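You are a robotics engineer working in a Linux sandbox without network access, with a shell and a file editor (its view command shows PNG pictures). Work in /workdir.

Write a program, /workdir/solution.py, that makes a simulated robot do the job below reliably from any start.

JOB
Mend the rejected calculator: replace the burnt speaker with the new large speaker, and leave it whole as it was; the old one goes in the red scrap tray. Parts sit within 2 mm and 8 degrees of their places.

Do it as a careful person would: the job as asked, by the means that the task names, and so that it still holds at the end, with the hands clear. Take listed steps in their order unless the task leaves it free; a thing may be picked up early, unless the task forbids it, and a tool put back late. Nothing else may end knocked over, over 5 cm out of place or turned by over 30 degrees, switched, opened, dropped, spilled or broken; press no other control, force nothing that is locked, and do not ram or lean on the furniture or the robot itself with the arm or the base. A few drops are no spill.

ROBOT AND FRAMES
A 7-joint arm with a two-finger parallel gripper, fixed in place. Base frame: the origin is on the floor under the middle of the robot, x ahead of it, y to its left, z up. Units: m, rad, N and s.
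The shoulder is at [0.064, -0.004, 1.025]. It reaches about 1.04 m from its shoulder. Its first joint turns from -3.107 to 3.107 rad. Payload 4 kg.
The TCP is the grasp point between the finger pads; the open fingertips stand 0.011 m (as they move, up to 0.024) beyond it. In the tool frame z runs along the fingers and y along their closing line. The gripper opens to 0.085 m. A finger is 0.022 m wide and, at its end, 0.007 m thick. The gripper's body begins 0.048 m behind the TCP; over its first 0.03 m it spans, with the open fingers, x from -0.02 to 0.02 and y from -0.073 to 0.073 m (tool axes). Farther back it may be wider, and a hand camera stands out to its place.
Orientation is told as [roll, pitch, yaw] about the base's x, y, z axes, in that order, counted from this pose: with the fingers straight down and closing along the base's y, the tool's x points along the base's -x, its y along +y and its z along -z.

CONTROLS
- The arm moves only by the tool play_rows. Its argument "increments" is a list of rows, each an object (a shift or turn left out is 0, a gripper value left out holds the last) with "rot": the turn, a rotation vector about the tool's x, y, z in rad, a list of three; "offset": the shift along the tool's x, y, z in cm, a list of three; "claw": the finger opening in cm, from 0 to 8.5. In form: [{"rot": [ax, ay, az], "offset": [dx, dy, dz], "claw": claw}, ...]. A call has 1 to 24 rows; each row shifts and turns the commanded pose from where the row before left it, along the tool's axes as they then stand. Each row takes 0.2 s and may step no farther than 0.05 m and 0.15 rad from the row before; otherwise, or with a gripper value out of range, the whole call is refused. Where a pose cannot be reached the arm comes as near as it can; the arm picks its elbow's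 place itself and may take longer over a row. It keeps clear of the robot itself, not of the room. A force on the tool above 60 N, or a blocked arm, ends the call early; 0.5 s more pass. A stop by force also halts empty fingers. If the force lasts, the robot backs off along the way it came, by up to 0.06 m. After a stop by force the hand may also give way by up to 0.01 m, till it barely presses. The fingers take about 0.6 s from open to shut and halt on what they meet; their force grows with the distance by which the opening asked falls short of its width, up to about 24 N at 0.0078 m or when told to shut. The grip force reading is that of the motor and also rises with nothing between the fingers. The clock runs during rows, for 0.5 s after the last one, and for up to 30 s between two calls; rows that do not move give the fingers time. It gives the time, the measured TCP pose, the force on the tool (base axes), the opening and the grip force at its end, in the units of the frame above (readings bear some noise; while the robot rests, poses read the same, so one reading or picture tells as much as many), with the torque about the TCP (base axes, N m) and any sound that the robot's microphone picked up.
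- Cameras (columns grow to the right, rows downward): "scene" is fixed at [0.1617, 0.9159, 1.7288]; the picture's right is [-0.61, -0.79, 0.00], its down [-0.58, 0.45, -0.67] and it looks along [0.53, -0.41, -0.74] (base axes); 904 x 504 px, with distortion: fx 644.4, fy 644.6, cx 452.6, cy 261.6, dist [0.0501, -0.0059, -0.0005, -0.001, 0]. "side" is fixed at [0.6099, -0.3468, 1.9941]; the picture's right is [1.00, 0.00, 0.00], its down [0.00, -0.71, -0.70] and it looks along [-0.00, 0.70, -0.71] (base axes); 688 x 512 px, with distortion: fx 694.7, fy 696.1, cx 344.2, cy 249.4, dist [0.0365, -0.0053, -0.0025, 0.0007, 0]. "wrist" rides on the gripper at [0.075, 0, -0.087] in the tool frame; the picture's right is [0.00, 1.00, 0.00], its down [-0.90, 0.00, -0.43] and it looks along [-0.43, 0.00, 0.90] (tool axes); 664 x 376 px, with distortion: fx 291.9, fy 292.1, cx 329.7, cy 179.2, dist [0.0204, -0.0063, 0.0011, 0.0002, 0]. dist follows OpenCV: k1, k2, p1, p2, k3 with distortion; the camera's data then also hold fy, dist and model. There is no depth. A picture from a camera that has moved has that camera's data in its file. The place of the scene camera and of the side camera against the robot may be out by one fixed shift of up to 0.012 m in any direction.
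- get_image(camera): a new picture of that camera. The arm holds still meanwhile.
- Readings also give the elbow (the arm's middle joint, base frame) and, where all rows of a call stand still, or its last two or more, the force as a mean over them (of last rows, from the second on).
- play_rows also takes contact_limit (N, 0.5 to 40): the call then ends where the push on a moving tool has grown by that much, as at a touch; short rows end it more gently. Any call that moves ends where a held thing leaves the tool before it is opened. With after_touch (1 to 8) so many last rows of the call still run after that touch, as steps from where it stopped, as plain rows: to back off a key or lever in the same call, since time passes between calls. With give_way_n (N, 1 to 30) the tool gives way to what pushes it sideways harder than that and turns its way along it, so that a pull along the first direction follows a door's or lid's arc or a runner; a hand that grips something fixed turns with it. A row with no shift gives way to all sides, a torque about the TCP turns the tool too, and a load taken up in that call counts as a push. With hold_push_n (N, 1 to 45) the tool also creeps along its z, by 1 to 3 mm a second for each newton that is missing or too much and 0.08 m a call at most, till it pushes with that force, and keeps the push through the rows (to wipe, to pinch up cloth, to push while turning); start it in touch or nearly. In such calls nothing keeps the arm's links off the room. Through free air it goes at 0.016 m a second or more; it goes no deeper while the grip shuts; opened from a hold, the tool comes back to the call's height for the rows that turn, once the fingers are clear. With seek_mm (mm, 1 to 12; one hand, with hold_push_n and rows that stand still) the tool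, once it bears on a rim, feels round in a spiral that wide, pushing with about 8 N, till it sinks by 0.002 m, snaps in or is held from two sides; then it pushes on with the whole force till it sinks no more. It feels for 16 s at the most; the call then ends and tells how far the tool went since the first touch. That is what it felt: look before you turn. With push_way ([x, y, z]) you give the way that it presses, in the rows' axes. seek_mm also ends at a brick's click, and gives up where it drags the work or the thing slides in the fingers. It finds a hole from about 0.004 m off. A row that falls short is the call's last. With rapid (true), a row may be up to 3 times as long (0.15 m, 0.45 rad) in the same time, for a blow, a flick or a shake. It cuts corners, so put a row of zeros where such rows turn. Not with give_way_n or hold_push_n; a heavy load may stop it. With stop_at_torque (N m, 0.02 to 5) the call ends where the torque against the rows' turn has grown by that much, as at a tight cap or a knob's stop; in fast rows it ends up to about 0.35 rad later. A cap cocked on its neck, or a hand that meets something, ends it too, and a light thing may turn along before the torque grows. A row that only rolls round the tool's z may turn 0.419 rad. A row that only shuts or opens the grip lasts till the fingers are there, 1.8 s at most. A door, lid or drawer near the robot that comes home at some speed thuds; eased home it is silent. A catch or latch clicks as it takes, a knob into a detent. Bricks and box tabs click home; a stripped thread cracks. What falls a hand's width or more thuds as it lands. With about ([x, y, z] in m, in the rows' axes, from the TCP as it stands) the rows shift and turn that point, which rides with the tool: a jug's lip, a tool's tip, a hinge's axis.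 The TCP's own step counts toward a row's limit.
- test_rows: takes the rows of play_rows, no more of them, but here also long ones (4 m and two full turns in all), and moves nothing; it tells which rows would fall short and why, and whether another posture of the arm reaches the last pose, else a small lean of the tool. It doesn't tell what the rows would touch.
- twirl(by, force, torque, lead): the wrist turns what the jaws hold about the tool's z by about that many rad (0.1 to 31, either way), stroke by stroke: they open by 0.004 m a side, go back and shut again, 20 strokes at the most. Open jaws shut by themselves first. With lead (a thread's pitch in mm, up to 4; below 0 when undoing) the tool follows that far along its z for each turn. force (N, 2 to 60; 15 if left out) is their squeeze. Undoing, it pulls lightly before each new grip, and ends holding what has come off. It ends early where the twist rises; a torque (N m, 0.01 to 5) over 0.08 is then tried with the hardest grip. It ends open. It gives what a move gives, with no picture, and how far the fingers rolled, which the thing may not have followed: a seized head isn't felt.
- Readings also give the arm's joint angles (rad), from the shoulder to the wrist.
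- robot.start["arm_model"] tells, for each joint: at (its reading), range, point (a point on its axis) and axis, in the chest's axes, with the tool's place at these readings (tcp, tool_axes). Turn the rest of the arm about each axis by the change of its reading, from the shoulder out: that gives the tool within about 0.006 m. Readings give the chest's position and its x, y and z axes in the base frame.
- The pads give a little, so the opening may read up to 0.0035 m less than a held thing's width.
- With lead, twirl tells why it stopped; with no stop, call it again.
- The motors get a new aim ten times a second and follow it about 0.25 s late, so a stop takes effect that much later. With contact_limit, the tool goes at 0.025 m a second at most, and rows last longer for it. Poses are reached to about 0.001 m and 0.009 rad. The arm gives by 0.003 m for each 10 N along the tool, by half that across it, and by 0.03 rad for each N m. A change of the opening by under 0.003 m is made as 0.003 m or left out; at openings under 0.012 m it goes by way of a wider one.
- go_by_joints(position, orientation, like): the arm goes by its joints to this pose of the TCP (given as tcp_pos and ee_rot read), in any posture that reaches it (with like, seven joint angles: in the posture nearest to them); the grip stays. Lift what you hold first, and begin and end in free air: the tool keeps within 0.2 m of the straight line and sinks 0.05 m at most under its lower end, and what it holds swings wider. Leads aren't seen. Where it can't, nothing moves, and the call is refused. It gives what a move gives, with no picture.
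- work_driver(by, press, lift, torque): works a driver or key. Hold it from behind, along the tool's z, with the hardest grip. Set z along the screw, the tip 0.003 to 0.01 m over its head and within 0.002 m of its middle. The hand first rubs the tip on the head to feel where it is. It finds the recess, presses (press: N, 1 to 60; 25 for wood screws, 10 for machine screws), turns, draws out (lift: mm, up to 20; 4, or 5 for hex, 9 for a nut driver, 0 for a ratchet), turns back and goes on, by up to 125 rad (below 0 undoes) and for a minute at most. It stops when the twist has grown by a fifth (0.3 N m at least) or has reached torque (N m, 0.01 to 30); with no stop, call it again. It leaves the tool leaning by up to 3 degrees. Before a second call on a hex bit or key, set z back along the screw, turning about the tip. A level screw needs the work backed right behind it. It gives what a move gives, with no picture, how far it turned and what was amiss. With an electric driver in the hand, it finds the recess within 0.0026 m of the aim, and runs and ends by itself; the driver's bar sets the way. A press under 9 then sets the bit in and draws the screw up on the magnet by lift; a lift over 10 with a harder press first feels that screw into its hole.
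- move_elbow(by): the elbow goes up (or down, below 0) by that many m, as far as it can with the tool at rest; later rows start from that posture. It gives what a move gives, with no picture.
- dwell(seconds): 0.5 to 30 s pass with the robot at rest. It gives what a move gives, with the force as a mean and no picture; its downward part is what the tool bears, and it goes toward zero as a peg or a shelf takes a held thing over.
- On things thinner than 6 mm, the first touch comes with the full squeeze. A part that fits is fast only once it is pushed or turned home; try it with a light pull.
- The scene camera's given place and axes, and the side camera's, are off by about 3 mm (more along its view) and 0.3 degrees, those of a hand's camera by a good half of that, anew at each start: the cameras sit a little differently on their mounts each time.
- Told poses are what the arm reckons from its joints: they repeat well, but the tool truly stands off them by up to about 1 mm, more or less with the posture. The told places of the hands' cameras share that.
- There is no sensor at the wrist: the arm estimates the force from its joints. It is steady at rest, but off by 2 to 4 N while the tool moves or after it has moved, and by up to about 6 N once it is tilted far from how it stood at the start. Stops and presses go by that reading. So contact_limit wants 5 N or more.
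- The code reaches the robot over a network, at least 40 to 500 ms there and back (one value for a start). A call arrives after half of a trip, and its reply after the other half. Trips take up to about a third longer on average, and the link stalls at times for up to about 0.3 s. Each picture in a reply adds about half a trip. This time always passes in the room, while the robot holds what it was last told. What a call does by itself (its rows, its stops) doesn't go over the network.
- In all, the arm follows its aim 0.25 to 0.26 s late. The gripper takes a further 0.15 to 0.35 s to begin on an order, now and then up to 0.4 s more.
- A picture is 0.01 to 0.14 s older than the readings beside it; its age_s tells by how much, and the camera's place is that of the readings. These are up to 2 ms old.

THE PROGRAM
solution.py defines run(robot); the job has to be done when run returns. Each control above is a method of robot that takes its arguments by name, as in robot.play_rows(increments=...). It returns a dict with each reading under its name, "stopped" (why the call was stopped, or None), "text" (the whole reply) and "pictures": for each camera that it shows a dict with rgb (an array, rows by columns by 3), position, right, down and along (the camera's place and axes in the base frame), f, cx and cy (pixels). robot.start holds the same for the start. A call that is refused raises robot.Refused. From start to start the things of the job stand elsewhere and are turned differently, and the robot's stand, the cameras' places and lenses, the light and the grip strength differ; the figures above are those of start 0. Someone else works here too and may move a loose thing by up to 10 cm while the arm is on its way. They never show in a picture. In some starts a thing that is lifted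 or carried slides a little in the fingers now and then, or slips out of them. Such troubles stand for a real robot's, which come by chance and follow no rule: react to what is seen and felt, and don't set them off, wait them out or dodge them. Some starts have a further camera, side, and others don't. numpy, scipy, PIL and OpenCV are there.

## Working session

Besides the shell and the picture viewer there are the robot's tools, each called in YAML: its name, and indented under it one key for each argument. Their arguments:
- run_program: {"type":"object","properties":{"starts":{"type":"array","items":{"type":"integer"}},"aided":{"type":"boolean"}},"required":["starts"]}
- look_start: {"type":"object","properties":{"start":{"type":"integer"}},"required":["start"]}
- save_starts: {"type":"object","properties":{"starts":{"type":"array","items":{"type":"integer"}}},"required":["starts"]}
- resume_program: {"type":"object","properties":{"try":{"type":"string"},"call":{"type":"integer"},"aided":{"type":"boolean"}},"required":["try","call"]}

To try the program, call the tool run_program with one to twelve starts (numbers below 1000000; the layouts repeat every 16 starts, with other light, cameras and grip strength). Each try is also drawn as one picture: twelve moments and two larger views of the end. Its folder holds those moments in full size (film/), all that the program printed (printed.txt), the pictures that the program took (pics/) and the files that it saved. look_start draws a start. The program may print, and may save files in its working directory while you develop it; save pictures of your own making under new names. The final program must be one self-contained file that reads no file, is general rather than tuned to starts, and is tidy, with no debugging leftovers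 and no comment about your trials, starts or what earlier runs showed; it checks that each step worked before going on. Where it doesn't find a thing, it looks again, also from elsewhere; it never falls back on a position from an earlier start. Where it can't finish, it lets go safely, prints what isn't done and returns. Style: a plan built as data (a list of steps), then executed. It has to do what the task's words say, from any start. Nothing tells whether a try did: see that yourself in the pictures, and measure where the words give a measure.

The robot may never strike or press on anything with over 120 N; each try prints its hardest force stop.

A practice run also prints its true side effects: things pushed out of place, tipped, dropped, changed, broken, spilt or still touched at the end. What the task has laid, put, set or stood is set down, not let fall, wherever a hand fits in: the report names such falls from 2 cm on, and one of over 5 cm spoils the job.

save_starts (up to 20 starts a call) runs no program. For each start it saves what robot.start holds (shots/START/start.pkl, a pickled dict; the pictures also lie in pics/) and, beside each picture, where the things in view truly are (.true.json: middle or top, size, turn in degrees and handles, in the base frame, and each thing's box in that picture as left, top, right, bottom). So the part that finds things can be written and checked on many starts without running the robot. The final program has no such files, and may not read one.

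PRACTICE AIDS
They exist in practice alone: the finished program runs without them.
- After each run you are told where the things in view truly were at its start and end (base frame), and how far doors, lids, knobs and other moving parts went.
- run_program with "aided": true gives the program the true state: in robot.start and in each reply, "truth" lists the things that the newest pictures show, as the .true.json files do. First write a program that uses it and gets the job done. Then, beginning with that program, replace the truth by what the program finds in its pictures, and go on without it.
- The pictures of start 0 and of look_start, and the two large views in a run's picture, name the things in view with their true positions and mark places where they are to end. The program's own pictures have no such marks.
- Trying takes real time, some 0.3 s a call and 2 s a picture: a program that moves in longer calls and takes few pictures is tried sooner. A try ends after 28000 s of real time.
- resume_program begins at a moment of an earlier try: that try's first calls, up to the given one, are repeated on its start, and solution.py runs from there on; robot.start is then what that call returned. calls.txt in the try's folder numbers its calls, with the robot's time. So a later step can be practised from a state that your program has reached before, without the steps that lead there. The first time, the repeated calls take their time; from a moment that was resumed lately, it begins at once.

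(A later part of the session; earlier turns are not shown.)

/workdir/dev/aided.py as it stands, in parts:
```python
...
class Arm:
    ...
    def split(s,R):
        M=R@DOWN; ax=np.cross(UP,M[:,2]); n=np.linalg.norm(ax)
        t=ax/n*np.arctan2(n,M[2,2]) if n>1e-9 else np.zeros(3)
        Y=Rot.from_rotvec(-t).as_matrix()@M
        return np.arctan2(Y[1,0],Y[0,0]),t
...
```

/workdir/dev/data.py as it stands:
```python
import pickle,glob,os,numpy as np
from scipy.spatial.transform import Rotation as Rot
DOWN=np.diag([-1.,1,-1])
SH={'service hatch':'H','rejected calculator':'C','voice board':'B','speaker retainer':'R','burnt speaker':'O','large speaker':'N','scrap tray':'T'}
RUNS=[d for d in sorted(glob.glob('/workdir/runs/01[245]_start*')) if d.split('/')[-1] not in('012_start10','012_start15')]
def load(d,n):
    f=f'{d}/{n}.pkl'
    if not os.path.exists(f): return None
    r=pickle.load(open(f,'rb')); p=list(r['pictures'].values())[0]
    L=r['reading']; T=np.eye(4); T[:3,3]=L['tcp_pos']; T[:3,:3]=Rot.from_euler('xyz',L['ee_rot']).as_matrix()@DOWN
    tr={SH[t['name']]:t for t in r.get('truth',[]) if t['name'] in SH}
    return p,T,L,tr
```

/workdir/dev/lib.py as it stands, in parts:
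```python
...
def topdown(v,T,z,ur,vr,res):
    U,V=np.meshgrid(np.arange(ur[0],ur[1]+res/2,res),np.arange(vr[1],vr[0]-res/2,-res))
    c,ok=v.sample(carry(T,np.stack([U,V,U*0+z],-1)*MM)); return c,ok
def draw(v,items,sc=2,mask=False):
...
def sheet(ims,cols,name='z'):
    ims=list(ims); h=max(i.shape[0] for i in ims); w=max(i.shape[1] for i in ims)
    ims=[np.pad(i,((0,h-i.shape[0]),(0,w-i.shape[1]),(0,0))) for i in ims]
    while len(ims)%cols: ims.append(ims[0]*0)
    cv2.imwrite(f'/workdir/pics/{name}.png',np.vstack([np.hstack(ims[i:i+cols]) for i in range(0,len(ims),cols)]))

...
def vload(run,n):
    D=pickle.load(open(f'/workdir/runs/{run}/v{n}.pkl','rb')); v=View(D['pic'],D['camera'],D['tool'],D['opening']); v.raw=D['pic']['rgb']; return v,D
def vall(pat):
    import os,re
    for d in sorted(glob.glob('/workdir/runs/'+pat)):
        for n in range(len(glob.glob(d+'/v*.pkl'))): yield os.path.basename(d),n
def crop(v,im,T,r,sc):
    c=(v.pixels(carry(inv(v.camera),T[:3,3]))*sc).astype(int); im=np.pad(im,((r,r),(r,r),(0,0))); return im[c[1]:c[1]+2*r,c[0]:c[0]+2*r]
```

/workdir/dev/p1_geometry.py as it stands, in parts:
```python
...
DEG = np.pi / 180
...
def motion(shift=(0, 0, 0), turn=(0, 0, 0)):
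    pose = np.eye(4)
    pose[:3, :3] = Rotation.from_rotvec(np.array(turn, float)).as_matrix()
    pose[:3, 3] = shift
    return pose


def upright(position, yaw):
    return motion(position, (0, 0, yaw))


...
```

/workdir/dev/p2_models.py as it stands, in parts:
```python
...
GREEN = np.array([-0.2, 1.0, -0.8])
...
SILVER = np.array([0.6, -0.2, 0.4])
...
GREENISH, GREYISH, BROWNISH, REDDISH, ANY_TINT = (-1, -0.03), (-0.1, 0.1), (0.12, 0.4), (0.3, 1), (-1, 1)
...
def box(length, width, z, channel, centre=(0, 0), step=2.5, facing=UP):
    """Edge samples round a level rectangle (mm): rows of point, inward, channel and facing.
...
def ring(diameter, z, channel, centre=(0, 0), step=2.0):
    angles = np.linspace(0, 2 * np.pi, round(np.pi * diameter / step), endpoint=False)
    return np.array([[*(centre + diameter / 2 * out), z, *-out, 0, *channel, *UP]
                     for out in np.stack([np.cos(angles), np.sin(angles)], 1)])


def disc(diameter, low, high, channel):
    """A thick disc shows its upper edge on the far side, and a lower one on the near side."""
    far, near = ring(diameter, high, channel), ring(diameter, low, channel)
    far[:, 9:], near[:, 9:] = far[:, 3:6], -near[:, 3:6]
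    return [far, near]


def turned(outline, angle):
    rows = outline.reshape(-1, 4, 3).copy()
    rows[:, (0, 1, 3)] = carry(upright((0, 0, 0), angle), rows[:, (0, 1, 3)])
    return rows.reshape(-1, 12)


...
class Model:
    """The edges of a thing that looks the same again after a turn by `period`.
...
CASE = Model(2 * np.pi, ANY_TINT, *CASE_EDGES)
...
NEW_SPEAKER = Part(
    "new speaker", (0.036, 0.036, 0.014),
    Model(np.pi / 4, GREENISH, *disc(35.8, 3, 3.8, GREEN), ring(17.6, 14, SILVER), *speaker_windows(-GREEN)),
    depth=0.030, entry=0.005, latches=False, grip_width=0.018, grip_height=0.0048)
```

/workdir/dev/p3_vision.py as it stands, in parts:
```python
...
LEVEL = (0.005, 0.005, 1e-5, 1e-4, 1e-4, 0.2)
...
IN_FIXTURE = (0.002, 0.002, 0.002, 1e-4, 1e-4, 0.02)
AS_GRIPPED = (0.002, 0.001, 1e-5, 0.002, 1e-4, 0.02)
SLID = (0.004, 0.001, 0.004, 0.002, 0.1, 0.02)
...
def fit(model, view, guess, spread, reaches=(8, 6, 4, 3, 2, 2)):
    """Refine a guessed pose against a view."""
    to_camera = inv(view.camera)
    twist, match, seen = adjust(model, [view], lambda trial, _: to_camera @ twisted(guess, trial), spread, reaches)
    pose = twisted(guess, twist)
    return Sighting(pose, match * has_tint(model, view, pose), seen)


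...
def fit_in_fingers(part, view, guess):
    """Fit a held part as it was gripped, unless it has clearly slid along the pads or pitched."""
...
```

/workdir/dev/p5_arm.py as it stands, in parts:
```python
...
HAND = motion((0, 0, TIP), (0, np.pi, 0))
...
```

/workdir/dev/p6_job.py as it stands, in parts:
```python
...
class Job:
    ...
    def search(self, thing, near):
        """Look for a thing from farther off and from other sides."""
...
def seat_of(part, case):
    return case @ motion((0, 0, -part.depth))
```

```bash
cd /workdir; for r in 020_start118 020_start113; do echo == $r; sed -n '/STEP put the new/,/STEP put the retainer/p' runs/$r/log.txt | grep -E "infingers|casefit|sink|EXC|settle|look" | cut -c1-170; done
cat > dev/t26.py <<'E'
from lib import *
ims=[]
for run,n in vall('019*'):
    v,D=vload(run,n)
    if D['part']=='new speaker':
        t=D['truth']['new speaker']; T=upright([*t['centre'][:2],t['centre'][2]-0.007],np.radians(t['yaw']))
        print(run,n,(inv(v.tool@HAND)@T)[:3,3]*1e3,D['held'][:3,3]*1e3)
        if len(ims)<6 and n%2==0 or 0:
            ims.append(crop(v,draw(v,[],4),T,260,4))
sheet(ims,3)
E
cd dev; python3 t26.py
```

```text
== 020_start118
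123  143.8    look wrist 29
123  143.8  settle (162.8,-82.3,-40.0 y51.4 l-0.0,0.0) m 0.95 s 0.65
125  145.5    look wrist 30
125  145.5  settle (163.3,-82.7,-40.0 y51.3 l-0.0,0.0) m 0.95 s 0.57
130  152.1    look wrist 31
130  152.1  infingers new speaker (0.6,0.5,10.9 y-0.2 l0.1,-0.1) m 0.82 held [ 1.1  0.1 -5.7] [ 0.  -0.1 -0.2] 
130  152.1  casefit (-0.4,0.3,0.3 y0.0 l0.0,0.0) m 0.87 s 0.67
132  154.0    look wrist 32
132  154.0  infingers new speaker (-0.0,0.0,-21.5 y-0.4 l0.1,-0.1) m 0.86 held [ 1.2  0.  -5.7] [ 0.  -0.1 -0.3] 
132  154.0  casefit (-0.4,0.3,0.0 y0.0 l0.0,-0.0) m 0.76 s 0.55
136  158.3  sink 2.6
140  161.8    look wrist 33
140  161.8  casefit (-0.7,0.4,0.4 y0.0 l0.0,-0.0) m 0.90 s 0.64
140  161.8  settle (-0.8,0.7,-29.0 y-0.6 l1.2,5.4) m 0.96 s 0.60
140  161.8 EXC Retry the new speaker does not sit in its place
142  163.1    look wrist 34
142  163.1  settle (-0.8,0.7,-28.9 y-0.2 l1.2,5.5) m 0.93 s 0.65
144  164.6    look wrist 35
144  164.6  settle (-1.0,0.7,-28.5 y-0.2 l1.6,5.5) m 0.93 s 0.55
149  170.2    look wrist 36
149  170.2  infingers new speaker (0.8,0.1,11.6 y0.2 l0.0,0.1) m 0.79 held [ 0.8  0.1 -5.6] [0.  0.2 0. ] 
149  170.2  casefit (-0.5,0.4,0.1 y0.0 l0.0,0.0) m 0.88 s 0.68
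151  172.1    look wrist 37
151  172.1  infingers new speaker (-0.1,-0.1,-21.6 y-0.4 l0.0,0.1) m 0.82 held [ 0.9 -0.  -5.6] [ 0.   0.2 -0.1] 
151  172.1  casefit (-0.6,0.4,0.4 y0.0 l0.0,-0.0) m 0.77 s 0.54
155  176.4  sink 2.9
159  179.8    look wrist 38
159  179.8  casefit (-0.5,0.4,0.1 y-0.0 l0.0,0.0) m 0.90 s 0.66
159  179.8  settle (-0.6,0.9,-29.1 y-1.3 l2.7,4.3) m 0.95 s 0.60
159  179.8 EXC Retry the new speaker does not sit in its place
161  181.1    look wrist 39
161  181.1  settle (-0.7,1.1,-29.0 y-1.3 l2.7,4.3) m 0.94 s 0.65
163  182.6    look wrist 40
163  182.6  settle (-0.8,0.9,-28.2 y-0.9 l3.0,4.5) m 0.92 s 0.57
168  188.0    look wrist 41
168  188.0  infingers new speaker (0.4,0.2,11.9 y-0.5 l0.2,-0.1) m 0.78 held [ 0.7  0.1 -5.6] [-0.   0.2 -0.1] 
168  188.0  casefit (-0.8,0.2,0.2 y-0.0 l0.0,0.0) m 0.88 s 0.68
170  189.8    look wrist 42
170  189.8  infingers new speaker (-0.7,0.0,-21.4 y-0.1 l0.1,0.2) m 0.84 held [ 0.8  0.  -5.6] [ 0.   0.2 -0.2] 
170  189.8  casefit (-0.6,0.5,0.3 y0.0 l0.0,-0.0) m 0.77 s 0.55
174  194.1  sink 2.9
178  197.6    look wrist 43
178  197.6  casefit (-0.5,0.6,0.3 y-0.0 l0.0,0.0) m 0.90 s 0.66
178  197.6  settle (-0.5,1.4,-28.6 y-0.6 l3.3,4.2) m 0.95 s 0.62
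178  197.6 EXC Retry the new speaker does not sit in its place
180  199.1    look wrist 44
180  199.1  settle (-0.6,1.4,-28.9 y-0.8 l3.5,4.2) m 0.93 s 0.65
182  200.6    look wrist 45
182  200.6  settle (-0.7,1.3,-28.2 y-0.7 l3.7,4.2) m 0.93 s 0.57
187  206.2    look wrist 46
187  206.2  infingers new speaker (0.5,0.8,12.3 y-0.2 l0.2,0.0) m 0.81 held [ 0.1  0.  -5.1] [ 0.   0.2 -0.1] 
187  206.2  casefit (-0.6,0.3,0.1 y-0.0 l0.0,0.0) m 0.87 s 0.68
189  208.0    look wrist 47
189  208.0  infingers new speaker (-0.4,-0.4,-22.4 y-0.4 l0.2,0.1) m 0.83 held [ 0.2  0.  -5.1] [ 0.   0.2 -0.3] 
189  208.0  casefit (-0.4,0.4,0.1 y-0.0 l0.0,-0.0) m 0.79 s 0.54
191  209.3    look wrist 48
191  209.3  infingers new speaker (-0.9,-0.0,-21.7 y0.0 l-0.3,-0.0) m 0.81 held [ 0.3  0.  -5.1] [ 0.   0.2 -0.4] 
191  209.3  casefit (-0.6,0.1,0.3 y0.0 l0.0,-0.0) m 0.79 s 0.55
195  213.6  sink 3.2
199  217.0    look wrist 49
199  217.0  casefit (-0.4,0.3,0.2 y0.0 l0.0,0.0) m 0.90 s 0.66
199  217.0  settle (-0.5,0.2,-29.8 y0.1 l-0.0,0.0) m 0.93 s 0.65
== 020_start113
121  150.2    look wrist 29
121  150.2  settle (181.6,-54.8,-40.0 y62.2 l0.0,-0.0) m 0.97 s 0.65
123  151.9    look wrist 30
123  151.9  settle (182.0,-54.4,-40.0 y62.2 l0.0,-0.0) m 0.98 s 0.57
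128  158.5    look wrist 31
128  158.5  infingers new speaker (-0.1,-2.0,11.1 y0.4 l-0.1,-0.1) m 0.88 held [-0.6 -0.1 -5.8] [ 0. -0.  0.] 
128  158.5  casefit (0.3,-0.1,0.1 y0.0 l-0.0,0.0) m 0.87 s 0.68
130  160.3    look wrist 32
130  160.3  infingers new speaker (0.9,0.0,-21.0 y-0.1 l0.0,-0.0) m 0.89 held [-0.5 -0.1 -5.8] [0. 0. 0.] 
130  160.3  casefit (0.3,0.0,0.1 y0.0 l0.0,0.0) m 0.84 s 0.56
134  164.7  sink 2.8
138  168.1    look wrist 33
138  168.1  casefit (0.3,0.2,-0.1 y0.0 l-0.0,0.0) m 0.91 s 0.68
138  168.1  settle (0.0,0.6,-29.4 y-0.3 l1.2,5.3) m 0.98 s 0.60
138  168.1 EXC Retry the new speaker does not sit in its place
140  169.4    look wrist 34
140  169.4  settle (-0.2,0.6,-29.3 y0.1 l1.2,5.5) m 0.96 s 0.65
142  170.9    look wrist 35
142  170.9  settle (-0.2,0.7,-28.7 y0.0 l1.5,5.7) m 0.97 s 0.57
147  176.3    look wrist 36
147  176.3  infingers new speaker (-0.0,-0.8,12.0 y0.2 l-0.1,0.3) m 0.84 held [ 0.2 -0.  -7.2] [ 0.  -0.2 -0.1] 
147  176.3  casefit (0.1,-0.2,0.1 y0.0 l0.0,0.0) m 0.88 s 0.69
149  178.1    look wrist 37
149  178.1  infingers new speaker (-0.3,-0.1,-22.7 y-0.0 l0.2,-0.2) m 0.92 held [ 0.3 -0.1 -7.2] [ 0.  -0.2 -0.2] 
149  178.1  casefit (0.2,0.2,0.0 y0.0 l0.0,0.0) m 0.81 s 0.55
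153  182.4  sink 1.8
157  186.0    look wrist 38
157  186.0  casefit (0.0,0.2,0.2 y0.0 l-0.0,0.0) m 0.91 s 0.66
157  186.0  settle (-0.5,0.6,-29.1 y-0.3 l0.4,5.9) m 0.98 s 0.60
157  186.0 EXC Retry the new speaker does not sit in its place
159  187.3    look wrist 39
159  187.3  settle (-0.8,0.5,-29.2 y-0.1 l0.4,6.1) m 0.96 s 0.65
161  188.8    look wrist 40
161  188.8  settle (-0.9,0.6,-28.3 y-0.2 l0.5,6.3) m 0.97 s 0.57
166  194.5    look wrist 41
166  194.5  infingers new speaker (0.5,-0.3,11.4 y0.3 l0.0,-3.0) m 0.90 held [ 0.8 -0.2 -5.6] [ 0. -3. -0.] 
166  194.5  casefit (-0.4,-0.1,0.0 y0.0 l0.0,0.0) m 0.87 s 0.69
168  196.4    look wrist 42
168  196.4  infingers new speaker (-0.6,-1.0,-21.4 y-0.1 l-0.0,-0.2) m 0.89 held [ 1.  -0.2 -5.6] [ 0. -3. -0.] 
168  196.4  casefit (-0.1,-0.3,0.1 y0.0 l0.0,0.0) m 0.84 s 0.54
170  197.6    look wrist 43
170  197.6  infingers new speaker (0.6,0.4,-21.4 y-0.2 l0.2,0.2) m 0.89 held [ 1.  -0.1 -5.6] [ 0. -3. -0.] 
170  197.6  casefit (0.1,-0.1,0.1 y-0.0 l0.0,0.0) m 0.83 s 0.55
172  198.9    look wrist 44
172  198.9  infingers new speaker (-0.2,0.2,-22.5 y0.3 l-0.5,-0.0) m 0.89 held [ 1.  -0.2 -5.6] [ 0.  -3.  -0.1] 
172  198.9  casefit (-0.0,-0.1,0.2 y-0.0 l0.0,0.0) m 0.83 s 0.53
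176  203.2  sink 0.7
180  206.6    look wrist 45
180  206.6  casefit (-0.2,-0.2,-0.1 y-0.0 l0.0,0.0) m 0.90 s 0.64
180  206.6  settle (0.4,-0.6,-30.1 y-1.0 l0.0,-0.0) m 0.96 s 0.65
019_start100 32 [-2.5   0.37 -3.86] [-0.32 -0.   -5.9 ]
019_start100 33 [-1.93  0.66 -3.95] [-0.91 -0.21 -5.9 ]
019_start101 31 [-0.95 -0.64 -5.84] [-0.18 -0.   -6.2 ]
019_start101 32 [-1.07 -0.53 -5.42] [-2.01 -0.21 -3.59]
019_start106 31 [-0.7  -0.42 -4.84] [ 0.04  0.   -5.8 ]
019_start106 32 [-0.13  0.3  -3.94] [ 0.04  0.   -5.8 ]
019_start107 34 [ 0.02 -0.78 -4.11] [ 0.3 -0.  -5.7]
019_start107 35 [ 0.92 -1.1  -3.87] [ 0.65  0.28 -5.7 ]
019_start108 31 [-1.73  1.07 -3.15] [ 0.35  0.   -6.  ]
019_start108 32 [-1.3   0.51 -3.49] [-2.27 -0.34 -3.12]
019_start109 31 [-1.85 -0.22 -3.83] [-0.22 -0.   -5.7 ]
019_start109 32 [-1.41 -0.11 -4.4 ] [-2.31 -0.22 -3.1 ]
```

View /workdir/pics/z.png

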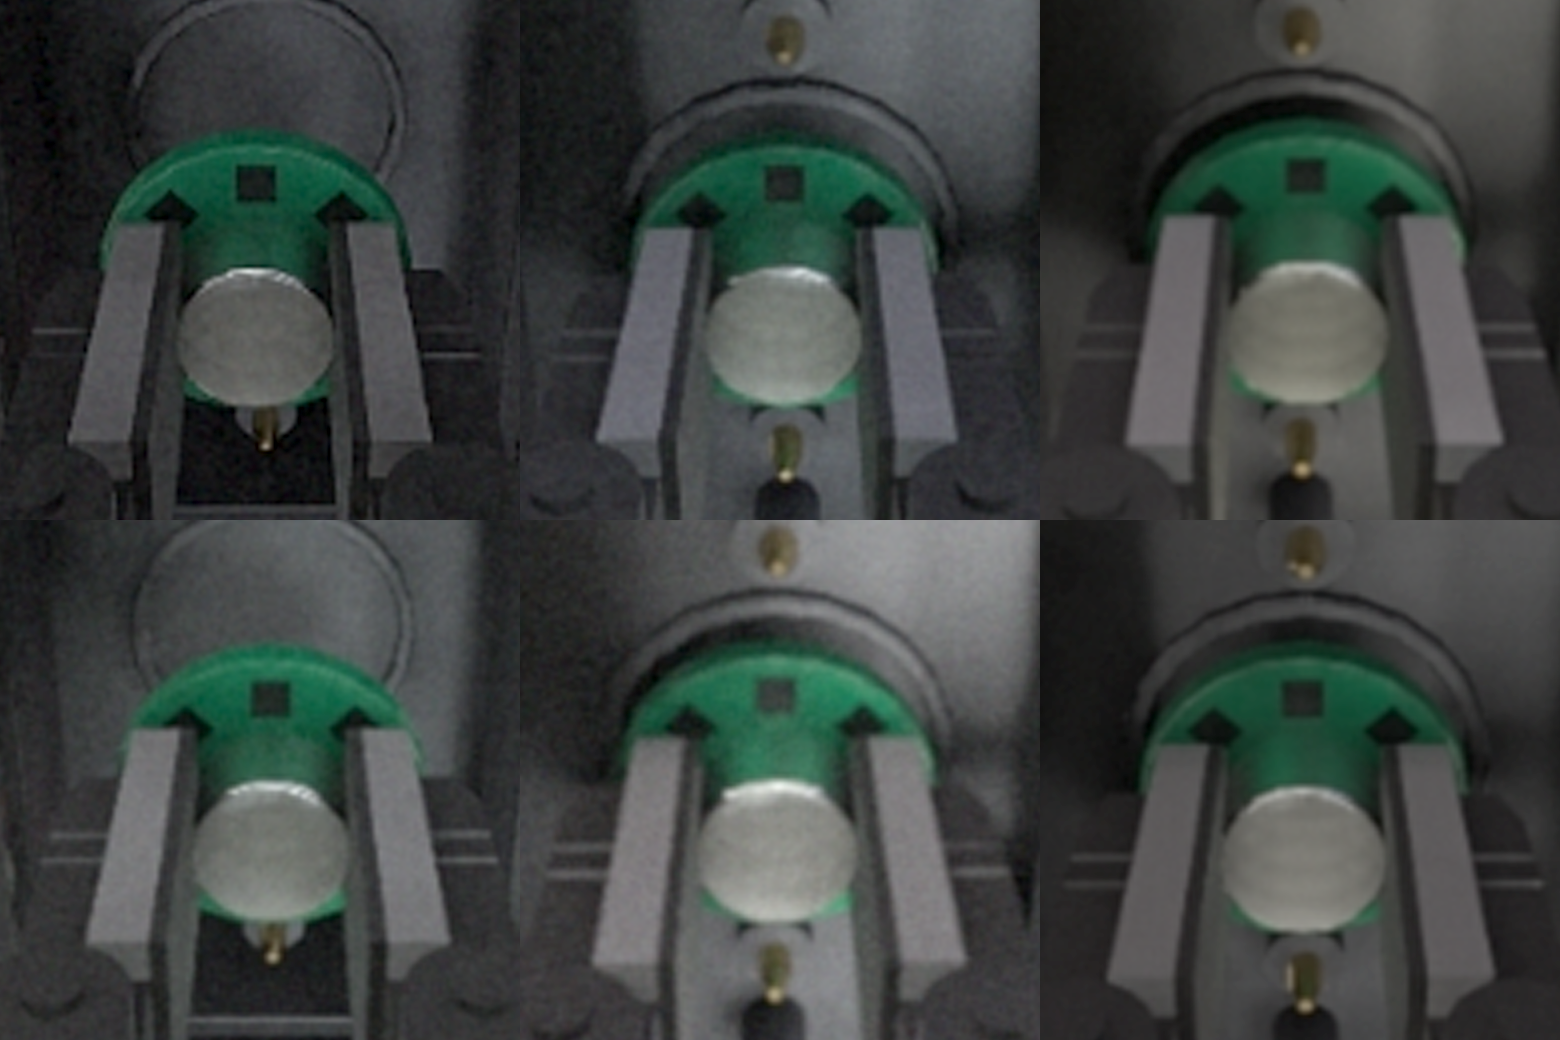

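```bash
cd /workdir/dev; cat > t27.py <<'E'
from lib import *
E=[];S=[]
for run,n in vall('019*'):
    v,D=vload(run,n)
    if 'put the new' in D['step'] and 'new speaker' in D['truth'] and 'C' in D['truth']:
        t=D['truth']['new speaker']; T=upright([*t['centre'][:2],t['centre'][2]-0.007],np.radians(t['yaw']))
        c=D['truth']['C']; C=upright([*c['centre'][:2],c['foot_top_z'][1]],np.radians(c['yaw']))
        tr=(inv(C)@T)[:3,3]*1e3
        if np.hypot(*tr[:2])>5: continue
        cf=fit(CASE,v,D['case'],IN_FIXTURE).pose
        if D['part']:
            g=v.tool@HAND@motion((0,0,-0.0058))
            s=fit(NEW_SPEAKER.model,v,g,AS_GRIPPED); s2=fit(NEW_SPEAKER.model,v,g,SLID)
            print(run,n,tr,(inv(cf)@s.pose)[:3,3]*1e3-tr,round(s.match,2),(inv(cf)@s2.pose)[:3,3]*1e3-tr,round(s2.match,2)); E.append((inv(cf)@s.pose)[:3,3]*1e3-tr)
        else:
            s=fit(NEW_SPEAKER.model,v,seat_of(NEW_SPEAKER,cf),LEVEL); print(run,n,'seated',tr,(inv(cf)@s.pose)[:3,3]*1e3-tr); S.append((inv(cf)@s.pose)[:3,3]*1e3-tr)
print(np.mean(E,0),np.std(E,0),np.mean(S,0),np.std(S,0))
print(D['truth']['C'],D['truth'].get('new speaker'))
ims=[]
for run,n in [('019_start100',32),('020_start118',31),('020_start113',31),('020_start118',33),('020_start113',33),('020_start113',45)]:
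    v,D=vload(run,n); cf=fit(CASE,v,D['case'],IN_FIXTURE).pose
    c,ok=topdown(v,cf,-27,(-32,32),(-32,32),0.125); im=np.ascontiguousarray((255*(c[:,:,::-1]/255)**0.6).astype(np.uint8))
    for r in (18,19,20,21): 
        for a in np.arange(0,360,15): cv2.circle(im,(int(256+8*r*np.cos(a*DEG)),int(256+8*r*np.sin(a*DEG))),1,(0,255,255),-1)
    ims.append(im)
sheet(ims,3)
E
python3 t27.py
```

```text
019_start100 32 [-0.71 -0.71 12.  ] [ 1.28  0.02 -0.4 ] 0.76 [ 0.77 -0.02  0.36] 0.77
019_start100 33 [  0.   0. -22.] [ 0.43 -0.33 -0.44] 0.79 [ 0.46 -0.32 -0.5 ] 0.79
019_start100 34 seated [  0.   0. -30.] [ 0.07 -0.37 -0.  ]
019_start101 31 [-0.71 -0.71 12.  ] [ 0.78 -0.17  0.2 ] 0.77 [ 0.28 -0.14  0.96] 0.77
019_start101 32 [  1.41   0.   -24.  ] [ 0.85 -0.22 -0.34] 0.8 [ 1.04 -0.22 -0.63] 0.8
019_start101 33 seated [ -0.   0. -30.] [ 1.23 -0.43 -0.  ]
019_start106 31 [-0.71 -0.71 12.  ] [1.04 1.08 0.11] 0.64 [0.02 0.85 1.51] 0.63
019_start106 32 [ -0.   0. -21.] [ 0.57  0.37 -0.73] 0.8 [ 0.42  0.38 -0.5 ] 0.81
019_start106 33 seated [ -0.   0. -30.] [ 0.74  0.91 -0.  ]
019_start107 34 [ 0.  0. 12.] [ 0.84  0.06 -0.29] 0.78 [ 0.06 -0.01  0.92] 0.74
019_start107 35 [  0.   0. -22.] [ 0.11  0.19 -0.36] 0.79 [ 0.16  0.19 -0.39] 0.77
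019_start107 36 seated [  0.   0. -30.] [ 0.2   0.48 -0.  ]
019_start108 31 [-0.71 -0.71 13.  ] [ 0.99 -0.19 -0.84] 0.66 [ 0.36 -0.33  0.37] 0.75
019_start108 32 [  1.41   0.   -24.  ] [ 0.62  0.09 -0.38] 0.81 [ 0.67  0.07 -0.26] 0.78
019_start108 33 seated [  0.71  -0.71 -30.  ] [ 0.66  0.1  -0.  ]
019_start109 31 [ 0.  0. 12.] [ 0.8  -0.1  -0.71] 0.73 [ 0.23 -0.11  0.24] 0.75
019_start109 32 [  1.41   0.   -24.  ] [ 0.42 -0.33 -0.4 ] 0.79 [ 0.42 -0.33 -0.37] 0.77
019_start109 33 seated [  0.71   0.71 -30.  ] [ 0.14 -0.12 -0.  ]
[ 0.73  0.04 -0.38] [0.3  0.37 0.29] [ 0.51  0.09 -0.  ] [0.41 0.47 0.  ]
{'name': 'rejected calculator', 'centre': [0.392, 0.45, 0.783], 'size': [0.15, 0.125, 0.035], 'yaw': -45.0, 'tilt': 0, 'foot_top_z': [0.765, 0.8]} {'name': 'large speaker', 'centre': [0.393, 0.45, 0.777], 'size': [0.036, 0.036, 0.014], 'yaw': -90.0, 'tilt': 0, 'foot_top_z': [0.77, 0.784]}
```

View /workdir/pics/z.png

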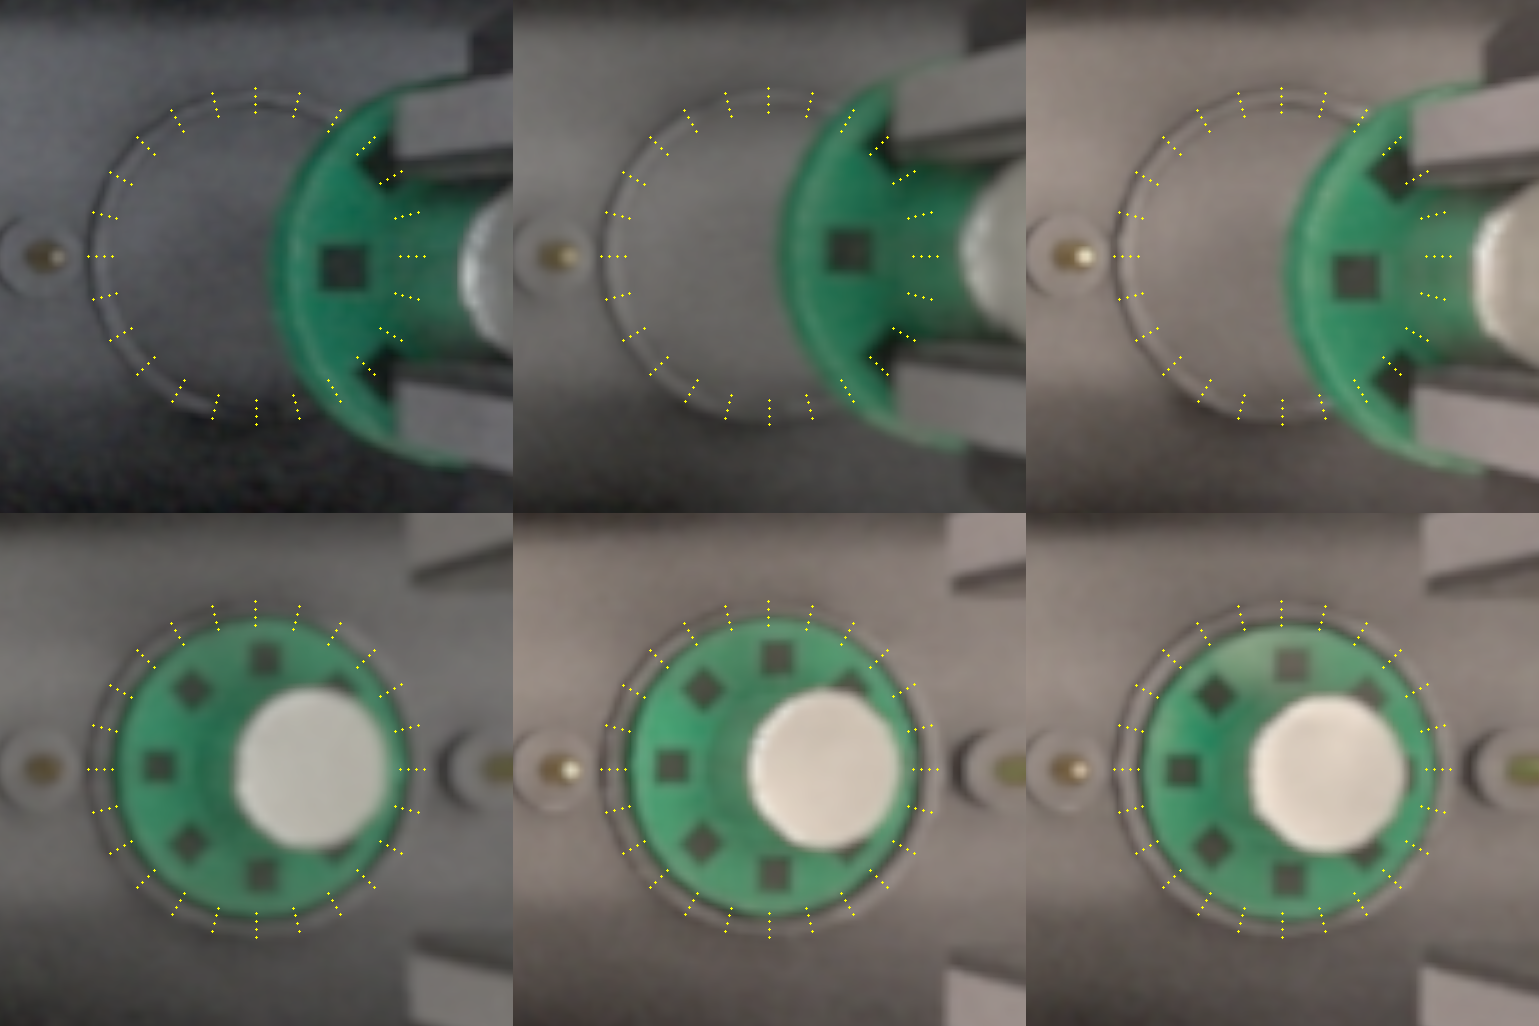

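```bash
cd /workdir/dev; cat > t28.py <<'E'
from lib import *
data=[]
for pat in ('019*','020*','017*'):
  for run,n in vall(pat):
    v,D=vload(run,n)
    if 'put the new' in D['step'] and D['part']:
        cf=fit(CASE,v,D['case'],IN_FIXTURE).pose; tr=None
        if 'new speaker' in D['truth']:
            t=D['truth']['new speaker']; T=upright([*t['centre'][:2],t['centre'][2]-0.007],np.radians(t['yaw']))
            c=D['truth']['C']; C=upright([*c['centre'][:2],c['foot_top_z'][1]],np.radians(c['yaw']))
            tr=(inv(C)@T)[:3,3]*1e3
        data.append((v,cf,tr))
print(len(data))
def win(ch,z,r):
    window = box(4.5, 4.5, z, ch, (r, 0), step=4, facing=(10, 0, 4.5))
    return [turned(window, k * np.pi / 4) for k in range(8)]
# per-component offsets (x) relative to the whole-model fit
comps={'near3':[disc(35.8,3,3.8,GREEN)[1]],'near0':[disc(35.8,0,3.8,GREEN)[1]],'top':[ring(17.6,14,SILVER)],'win':win(-GREEN,4,13.3)}
R={k:[] for k in comps}; TR=[]
for v,cf,tr in data:
    g=v.tool@HAND@motion((0,0,-0.0058)); s=fit(NEW_SPEAKER.model,v,g,AS_GRIPPED)
    for k,o in comps.items():
        m=Model(np.pi/4,ANY_TINT,*o); f=fit(m,v,s.pose,(0.002,0.001,1e-5,1e-4,1e-4,1e-4),(4,3,2,2)); R[k].append([(inv(s.pose)@f.pose)[0,3]*1e3,f.match])
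for k in R: r=np.array(R[k]); print(k,r.mean(0),r.std(0)); print('   ',r[:,0])
E
python3 t28.py
```

```text
93
near3 [-0.17  0.85] [0.48 0.08]
    [-0.04  0.02 -0.09  0.12 -1.75  0.02 -0.21  0.01 -0.07 -0.03 -0.09  0.02 -0.14 -0.01 -0.01 -1.77 -0.04 -1.85 -0.03 -0.12 -0.   -0.12  0.05 -0.06  0.02  0.04  0.17 -0.04  0.02  0.    0.02 -0.2   0.03
 -1.6  -0.01  0.   -1.9  -0.05 -0.06 -1.97 -0.08 -1.98 -0.12 -0.07  0.02 -0.06 -0.02 -0.12  0.04 -0.15  0.04 -0.12 -0.03 -0.19 -0.03 -0.24 -0.05 -0.16 -0.03 -0.2  -0.04 -0.05 -0.11 -0.01 -0.09 -0.02
 -0.06 -0.04 -0.04 -0.15 -0.04 -0.1   0.04  0.03 -0.52 -0.08  0.07  0.18 -0.05  0.17  0.19  0.14 -0.1   0.02  0.03 -0.11  0.    0.02 -0.05  0.02 -0.12  0.02  0.01]
near0 [1.13 0.84] [0.65 0.1 ]
    [ 1.45  1.5  -0.27  1.56 -0.3   1.54 -0.21  1.51  1.42  1.5   1.37  1.49 -0.39  1.38  1.38 -0.38  1.43 -0.46  1.42 -0.13  1.43  1.33  1.45  1.41  1.49  1.52  1.62  1.44  1.5   1.49  1.51 -0.16  1.42
 -0.21  1.47  1.47 -0.48  1.48  1.46 -0.52  1.41 -0.53  1.38  1.4   1.49  1.41  1.44  1.35  1.49  1.29  1.47  1.27  1.37  1.22  1.4   1.21  1.37  1.27  1.37  1.19  1.39  1.37  1.35  1.44  0.35  1.45
  0.72  1.44  1.42  1.32  1.41 -0.19  1.47  1.47  1.    1.36  1.54  1.63 -0.16  1.61  1.59  1.57  1.4   1.52  1.51  1.33  1.41  1.42  1.47  1.54 -0.3   1.42  1.42]
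top [0.16 0.77] [0.17 0.07]
    [ 0.26  0.04  0.1  -0.04  0.45  0.17  0.37  0.09  0.46  0.02  0.37  0.16  0.18 -0.01  0.    0.31 -0.    0.2  -0.02  0.49  0.24 -0.09 -0.17  0.23  0.08 -0.03 -0.15  0.17 -0.05 -0.03 -0.08  0.25  0.03
  0.32  0.11  0.15  0.23  0.32  0.3   0.26  0.28  0.16  0.29  0.41  0.18  0.45  0.25 -0.35 -0.36  0.26  0.06  0.25  0.08  0.38  0.18  0.37  0.23  0.4   0.15  0.42  0.24  0.2   0.28  0.11  0.29  0.08
  0.37  0.12  0.13  0.23  0.07  0.36  0.08  0.12  0.32  0.18  0.03 -0.13  0.19 -0.02 -0.03 -0.03  0.31  0.09  0.05  0.2  -0.01 -0.03  0.39  0.23  0.29  0.09  0.11]
win [-0.22  0.83] [0.09 0.16]
    [-0.3  -0.5  -0.1  -0.33 -0.14 -0.22 -0.02 -0.21 -0.09 -0.28 -0.14 -0.26 -0.16 -0.27 -0.22 -0.07 -0.22 -0.18 -0.21 -0.03 -0.24 -0.16 -0.32 -0.2  -0.31 -0.15 -0.27 -0.13 -0.28 -0.29 -0.33 -0.04 -0.16
 -0.1  -0.2  -0.19 -0.26 -0.22 -0.28 -0.31 -0.17 -0.3  -0.05 -0.08 -0.18 -0.21 -0.3  -0.25 -0.38 -0.17 -0.28 -0.26 -0.36 -0.12 -0.31 -0.22 -0.35 -0.19 -0.3  -0.11 -0.27 -0.28 -0.13 -0.27 -0.19 -0.29
 -0.18 -0.27 -0.35 -0.14 -0.2  -0.01 -0.18 -0.2  -0.19 -0.28 -0.2  -0.3  -0.04 -0.2  -0.28 -0.23 -0.17 -0.29 -0.27 -0.16 -0.29 -0.27 -0.14 -0.27 -0.21 -0.36 -0.29]
```

```bash
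cd /workdir/dev; cat > t29.py <<'E'
exec(open('t28.py').read().split('# per-comp')[0])
comps={'both+win':[*disc(35.8,0.2,3.9,GREEN),disc(35.8,3.9,3.9,GREEN)[1],*win(-GREEN,4,13.3)],'top+win':[ring(35.8,3.9,GREEN),*win(-GREEN,4,13.3)],'win':win(-GREEN,4,13.3)}
R={k:[] for k in comps}; T={k:[] for k in comps}
for v,cf,tr in data:
    g=v.tool@HAND@motion((0,0,-0.0058)); s=fit_in_fingers(NEW_SPEAKER,v,g)
    for k,o in comps.items():
        m=Model(np.pi/4,ANY_TINT,*o); f=fit(m,v,s.pose,AS_GRIPPED,(3,3,2,2)); R[k].append([(inv(s.pose)@f.pose)[0,3]*1e3,f.match,f.score,(inv(g)@s.pose)[2,3]*1e3])
        if tr is not None: T[k].append((inv(cf)@f.pose)[:3,3]*1e3-tr)
for k in R: r=np.array(R[k]); print(k,r.mean(0),r.std(0),r.min(0),'truth',np.mean(T[k],0),np.std(T[k],0)); print('   ',r[:,0])
print(r[:,3])
E
python3 t29.py
```

```text
93
both+win [-0.36  0.66  0.34  0.05] [0.09 0.09 0.05 0.6 ] [-0.58  0.27  0.15 -0.78] truth [ 0.36  0.11 -0.38] [0.31 0.35 0.29]
    [-0.42 -0.43 -0.33 -0.28 -0.32 -0.35 -0.31 -0.35 -0.35 -0.41 -0.43 -0.38 -0.47 -0.33 -0.32 -0.46 -0.4  -0.53 -0.36 -0.28 -0.37 -0.18 -0.28 -0.46 -0.39 -0.31 -0.27 -0.26 -0.28 -0.28 -0.27 -0.27 -0.35
 -0.25 -0.31 -0.31 -0.32 -0.4  -0.36 -0.58 -0.39  0.15 -0.39 -0.37 -0.36 -0.39 -0.39 -0.24 -0.32 -0.35 -0.33 -0.45 -0.39 -0.53 -0.39 -0.49 -0.42 -0.46 -0.38 -0.5  -0.37 -0.41 -0.45 -0.43 -0.44 -0.4
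 -0.42 -0.42 -0.44 -0.48 -0.46 -0.29 -0.34 -0.34 -0.39 -0.37 -0.27 -0.26 -0.27 -0.3  -0.29 -0.31 -0.39 -0.41 -0.4  -0.44 -0.34 -0.3  -0.43 -0.39 -0.36 -0.39 -0.36]
top+win [-0.35  0.78  0.58  0.05] [0.09 0.12 0.1  0.6 ] [-0.71  0.41  0.3  -0.78] truth [ 0.4   0.07 -0.38] [0.34 0.37 0.29]
    [-0.42 -0.42 -0.26 -0.28 -0.1  -0.37 -0.32 -0.35 -0.3  -0.42 -0.38 -0.38 -0.44 -0.34 -0.34 -0.25 -0.41 -0.05 -0.38 -0.45 -0.41 -0.25 -0.29 -0.37 -0.37 -0.29 -0.26 -0.24 -0.28 -0.27 -0.27 -0.36 -0.36
 -0.07 -0.35 -0.36 -0.71 -0.44 -0.42 -0.13 -0.41 -0.13 -0.46 -0.34 -0.38 -0.39 -0.4  -0.32 -0.32 -0.32 -0.33 -0.37 -0.38 -0.41 -0.38 -0.47 -0.41 -0.38 -0.37 -0.49 -0.39 -0.41 -0.4  -0.43 -0.39 -0.39
 -0.4  -0.4  -0.43 -0.44 -0.44 -0.32 -0.36 -0.36 -0.3  -0.42 -0.32 -0.27 -0.29 -0.3  -0.29 -0.3  -0.33 -0.42 -0.39 -0.33 -0.32 -0.31 -0.38 -0.37 -0.45 -0.38 -0.37]
win [-0.2   0.84  0.42  0.05] [0.14 0.14 0.09 0.6 ] [-0.5   0.11  0.06 -0.78] truth [ 0.51  0.08 -0.38] [0.36 0.35 0.29]
    [-0.29 -0.5  -0.1  -0.33 -0.15 -0.22 -0.04 -0.21 -0.09 -0.28 -0.13 -0.26 -0.15 -0.27 -0.22 -0.05 -0.21 -0.15 -0.18 -0.05 -0.25 -0.1  -0.23 -0.19 -0.31 -0.16 -0.27 -0.09 -0.23 -0.23 -0.27 -0.04 -0.18
 -0.11 -0.2  -0.19  0.77 -0.23 -0.29 -0.31 -0.17  0.31 -0.05 -0.08 -0.18 -0.21 -0.3  -0.26 -0.39 -0.16 -0.28 -0.26 -0.36 -0.13 -0.3  -0.22 -0.35 -0.2  -0.29 -0.1  -0.27 -0.28 -0.14 -0.25 -0.19 -0.28
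 -0.2  -0.25 -0.35 -0.13 -0.2  -0.02 -0.19 -0.2  -0.19 -0.28 -0.2  -0.3  -0.03 -0.19 -0.28 -0.24 -0.17 -0.29 -0.25 -0.16 -0.28 -0.26 -0.14 -0.27 -0.21 -0.34 -0.31]
[ 0.   -0.    0.   -0.    0.    0.    0.    0.    0.    0.    0.    0.    0.    0.    0.    0.    0.    0.    0.    0.    0.    0.07 -0.75  0.   -0.   -0.   -0.    0.15 -0.49 -0.37 -0.47  0.   -0.
  0.    0.    0.    5.08  0.    0.    0.    0.    2.59  0.    0.    0.    0.    0.    0.03 -0.78  0.   -0.    0.    0.    0.    0.    0.    0.    0.    0.    0.    0.    0.    0.    0.    0.    0.
  0.    0.    0.    0.    0.    0.    0.    0.    0.    0.   -0.   -0.    0.   -0.   -0.   -0.    0.   -0.   -0.    0.    0.    0.    0.    0.    0.    0.    0.  ]
```

```bash
cd /workdir; for r in 017_start102 019_start107 020_start117; do echo == $r; cat runs/$r/printed.txt | cut -c1-250; done; grep -h -B1 "snap" runs/019*/log.txt runs/020*/log.txt runs/017*/log.txt | grep -o "lag [-0-9.]* F\[[^]]*\] op [0-9.]*.*snap" | awk '{print $2, $(NF-5), $(NF-4)}' | head -0; python3 - <<'E'
import glob,re
R={}
for f in glob.glob('/workdir/runs/0[12][0-9]_*/log.txt'):
    st=None; prev=None
    for l in open(f):
        if ' STEP ' in l: st=l.split('STEP')[1].strip()
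        m=re.search(r'lag ([-\d.]+) F\[([^\]]*)\]',l)
        if m:
            cur=(float(m[1]),float(m[2].split()[2]))
            if 'snap' in l and 'put' in st: R.setdefault(st,[]).append((prev[0],cur[0]))
            prev=cur
for k,v in R.items(): print(k,sorted(v))
E
grep -l Dropped runs/*/log.txt; sed -n '/STEP put the retainer/,$p' runs/020_start117/log.txt | cut -c1-170 | head -40
```

```text
== 017_start102
take the retainer out: the retainer slipped out of the fingers
The calculator has its new speaker and is whole again; the burnt one is in the scrap tray.
calls 220 pics 54 t 281 cpu 10
== 019_start107
take the voice board out: the voice board slipped out of the fingers
The calculator has its new speaker and is whole again; the burnt one is in the scrap tray.
calls 213 pics 52 t 234 cpu 11
== 020_start117
take the retainer out: the retainer slipped out of the fingers
put the new speaker in: the new speaker does not sit in its place
put the retainer back: the retainer slipped out of the fingers
put the retainer back: the fingers met something over the retainer
put the retainer back: the fingers met something over the retainer
put the retainer back: the fingers met something over the retainer
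put the retainer back: the fingers met something over the retainer
put the retainer back: the fingers met something over the retainer
put the retainer back: the fingers met something over the retainer
put the retainer back: the fingers met something over the retainer
Stopped, because every attempt failed. Not done: put the retainer back; put the voice board back; put the hatch back; take the hand away.
calls 231 pics 60 t 277 cpu 10
put the retainer back [(5.5, 7.6), (6.1, 8.1), (6.2, 8.4), (6.9, 9.3), (7.9, 9.8), (7.9, 9.9), (8.8, 10.8), (9.3, 11.4), (9.4, 11.2), (9.7, 11.7), (9.8, 12.1), (10.0, 12.1), (10.1, 11.9), (10.2, 12.1), (10.2, 12.3), (10.2, 12.4), (10.5, 13.0), (10.6, 12.5), (10.8, 12.4), (11.1, 13.5), (12.0, 14.2), (12.5, 14.4), (12.9, 15.1), (13.1, 15.1)]
put the voice board back [(7.7, 9.8), (8.1, 10.2), (8.3, 10.3), (8.3, 10.5), (8.5, 10.5), (8.5, 10.6), (8.7, 11.0), (8.8, 10.7), (9.0, 11.0), (9.1, 11.2), (9.1, 11.3), (9.5, 11.4), (9.6, 11.6), (9.7, 11.7), (11.4, 13.6), (11.8, 13.8), (11.8, 13.9), (11.8, 13.9), (11.9, 14.0), (12.0, 13.9), (12.0, 14.0), (13.0, 15.2), (13.2, 15.4)]
put the hatch back [(8.9, 10.7), (8.9, 10.9), (8.9, 11.2), (9.1, 11.1), (11.4, 13.5), (11.4, 13.6), (11.6, 13.7), (11.7, 13.7), (11.7, 14.0), (12.0, 14.0), (12.0, 14.1), (12.1, 14.1), (12.5, 14.4), (12.5, 14.7), (12.5, 14.8), (12.6, 14.7), (12.8, 14.7), (14.5, 16.4), (14.6, 16.8), (14.7, 16.8), (14.7, 16.8), (14.9, 17.3), (16.1, 18.0)]
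runs/017_start102/log.txt
runs/018_start101/log.txt
runs/018_start103/log.txt
runs/019_start107/log.txt
runs/020_start117/log.txt
170  207.5 STEP put the retainer back
171  209.2    arm (-0.4,0.3,25.2 y0.3 l0.1,-0.5) lag -0.0 F[-0.5  0.4 -0.6] op 38.9 q7 1.38  
172  212.4    arm (-216.7,62.0,25.0 y-90.2 l-0.2,0.0) lag 0.0 F[ 1.1 -0.1 -1.6] op 38.9 q7 -0.35  
173  212.4    look wrist 43
173  212.4  settle (-216.8,62.2,-40.0 y-90.2 l0.0,-0.0) m 0.99 s 1.00
173  212.4  resight retainer True (-216.8,62.2,-40.0 y-90.2 l0.0,-0.0) 
174  214.3    arm (-216.1,61.9,-22.2 y-90.0 l-0.2,0.1) lag 0.0 F[-1.4  0.1 -1.1] op 38.9 q7 -0.32  
175  214.3    look wrist 44
175  214.3  settle (-216.8,62.6,-40.0 y-90.2 l0.0,-0.0) m 0.94 s 1.00
175  214.3  resight retainer True (-216.8,62.6,-40.0 y-90.2 l0.0,-0.0) 
176  216.1    arm (-216.7,62.9,-38.0 y-90.0 l-0.2,-0.0) lag 0.2 F[-1.6 -0.5  1.3] op 38.9 q7 -0.32  
177  217.4    arm (-216.7,62.9,-38.0 y-90.0 l-0.2,-0.0) lag 0.1 F[-1.7 -0.6  1. ] op 28.0 q7 -0.32  
178  218.9    arm (-216.8,63.2,14.5 y-90.0 l-0.2,-0.0) lag 0.4 F[ 0.9  0.2 -0.4] op 28.0 q7 -0.34  
179  221.1    arm (-77.7,23.1,15.3 y-31.8 l0.2,0.1) lag 0.0 F[ 0.4  0.4 -1. ] op 0.0 q7 0.80  stopped in row 8: the held thing left the tool; the commanded pose is now th
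179  221.1 EXC Dropped the retainer slipped out of the fingers
180  222.6    arm (-77.3,22.8,15.2 y-31.8 l0.2,0.0) lag -0.1 F[ 0.  -0.2 -1.9] op 38.9 q7 0.80  
181  223.7    arm (-78.0,23.1,31.3 y-31.8 l0.2,0.0) lag 0.2 F[ 1.2 -0.6 -0.1] op 38.9 q7 0.79  
182  224.8    arm (-77.1,22.3,31.4 y-31.8 l0.2,0.0) lag 0.3 F[ 1.   0.2 -0.5] op 38.9 q7 0.80  
183  224.8    look wrist 45
183  224.8  settle (-74.6,20.4,-0.0 y-25.2 l0.0,-0.0) m 0.14 s 1.00
183  224.8  find (-115.8,18.9,-40.0 y89.2 l0.0,-0.0) m 0.99 s 1.00
183  224.8  resight retainer False (-115.8,18.9,-40.0 y-90.8 l0.0,-0.0) 
184  228.4    arm (-115.9,19.1,24.9 y-90.8 l0.1,-0.0) lag -0.1 F[-0.9  0.1 -1.1] op 38.9 q7 -0.18  
185  228.4    look wrist 46
185  228.4  settle (-115.6,18.8,-40.0 y-90.8 l0.0,-0.0) m 0.99 s 1.00
185  228.4  resight retainer True (-115.6,18.8,-40.0 y-90.8 l0.0,-0.0) 
186  230.2    arm (-116.3,18.7,-16.0 y-90.8 l0.2,-0.3) lag 6.2 F[-1.5 -1.3  9.6] op 39.5 q7 -0.16  
187  230.2    look wrist 47
187  230.2  settle (-115.9,18.5,-40.0 y-90.9 l0.0,-0.0) m 0.99 s 1.00
187  230.2  resight retainer True (-115.9,18.5,-40.0 y-90.9 l0.0,-0.0) 
188  232.0    arm (-117.1,18.9,-16.8 y-91.1 l0.5,-1.3) lag 21.4 F[-7.2 -8.4 33. ] op 41.2 q7 -0.18  
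188  232.0 EXC Retry the fingers met something over the retainer
189  232.9    arm (-117.1,18.9,-16.8 y-91.2 l0.4,-1.4) lag 21.4 F[-7.1 -8.3 32.8] op 41.2 q7 -0.18  
190  234.6    arm (-116.0,18.5,25.6 y-90.7 l0.1,-0.0) lag 0.6 F[-0.6  0.3 -0.6] op 38.9 q7 -0.17  
191  235.7    arm (-115.9,18.4,24.2 y-90.7 l0.1,-0.0) lag -0.8 F[-0.5  0.6 -0.5] op 38.9 q7 -0.17  
192  235.7    look wrist 48
192  235.7  settle (-115.7,18.6,-40.0 y-90.8 l0.0,-0.0) m 0.99 s 1.00
192  235.7  resight retainer True (-115.7,18.6,-40.0 y-90.8 l0.0,-0.0) 
193  237.5    arm (-115.9,18.6,-16.0 y-90.8 l0.2,-0.3) lag 6.2 F[-1.6 -2.1  9.2] op 39.5 q7 -0.15  
194  237.5    look wrist 49
```

```bash
cd /workdir/dev; cat > t30.py <<'E'
from lib import *
ims=[]
for run,n,z in [('020_start117',45,-34),('020_start117',46,-34),('020_start117',5,-34),('020_start117',5,-8)]:
    v,D=vload(run,n); cf=D['case']
    c,ok=topdown(v,cf,z,(-160,130),(-100,100),0.4); im=np.ascontiguousarray((255*(c[:,:,::-1]/255)**0.6).astype(np.uint8))
    def rect(x0,x1,y0,y1,col): cv2.rectangle(im,(int((x0+160)/.4),int((100-y0)/.4)),(int((x1+160)/.4),int((100-y1)/.4)),col,1)
    if z==-34: rect(-105,105,-78,78,(0,255,255))
    else:
        for s in (-1,1): rect(s*76,s*88,-40,40,(0,0,255)); rect(-50,50,s*63.5,s*75.5,(0,0,255))
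    ims.append(im)
sheet(ims,2)
E
python3 t30.py
```

```text
(no output)
```

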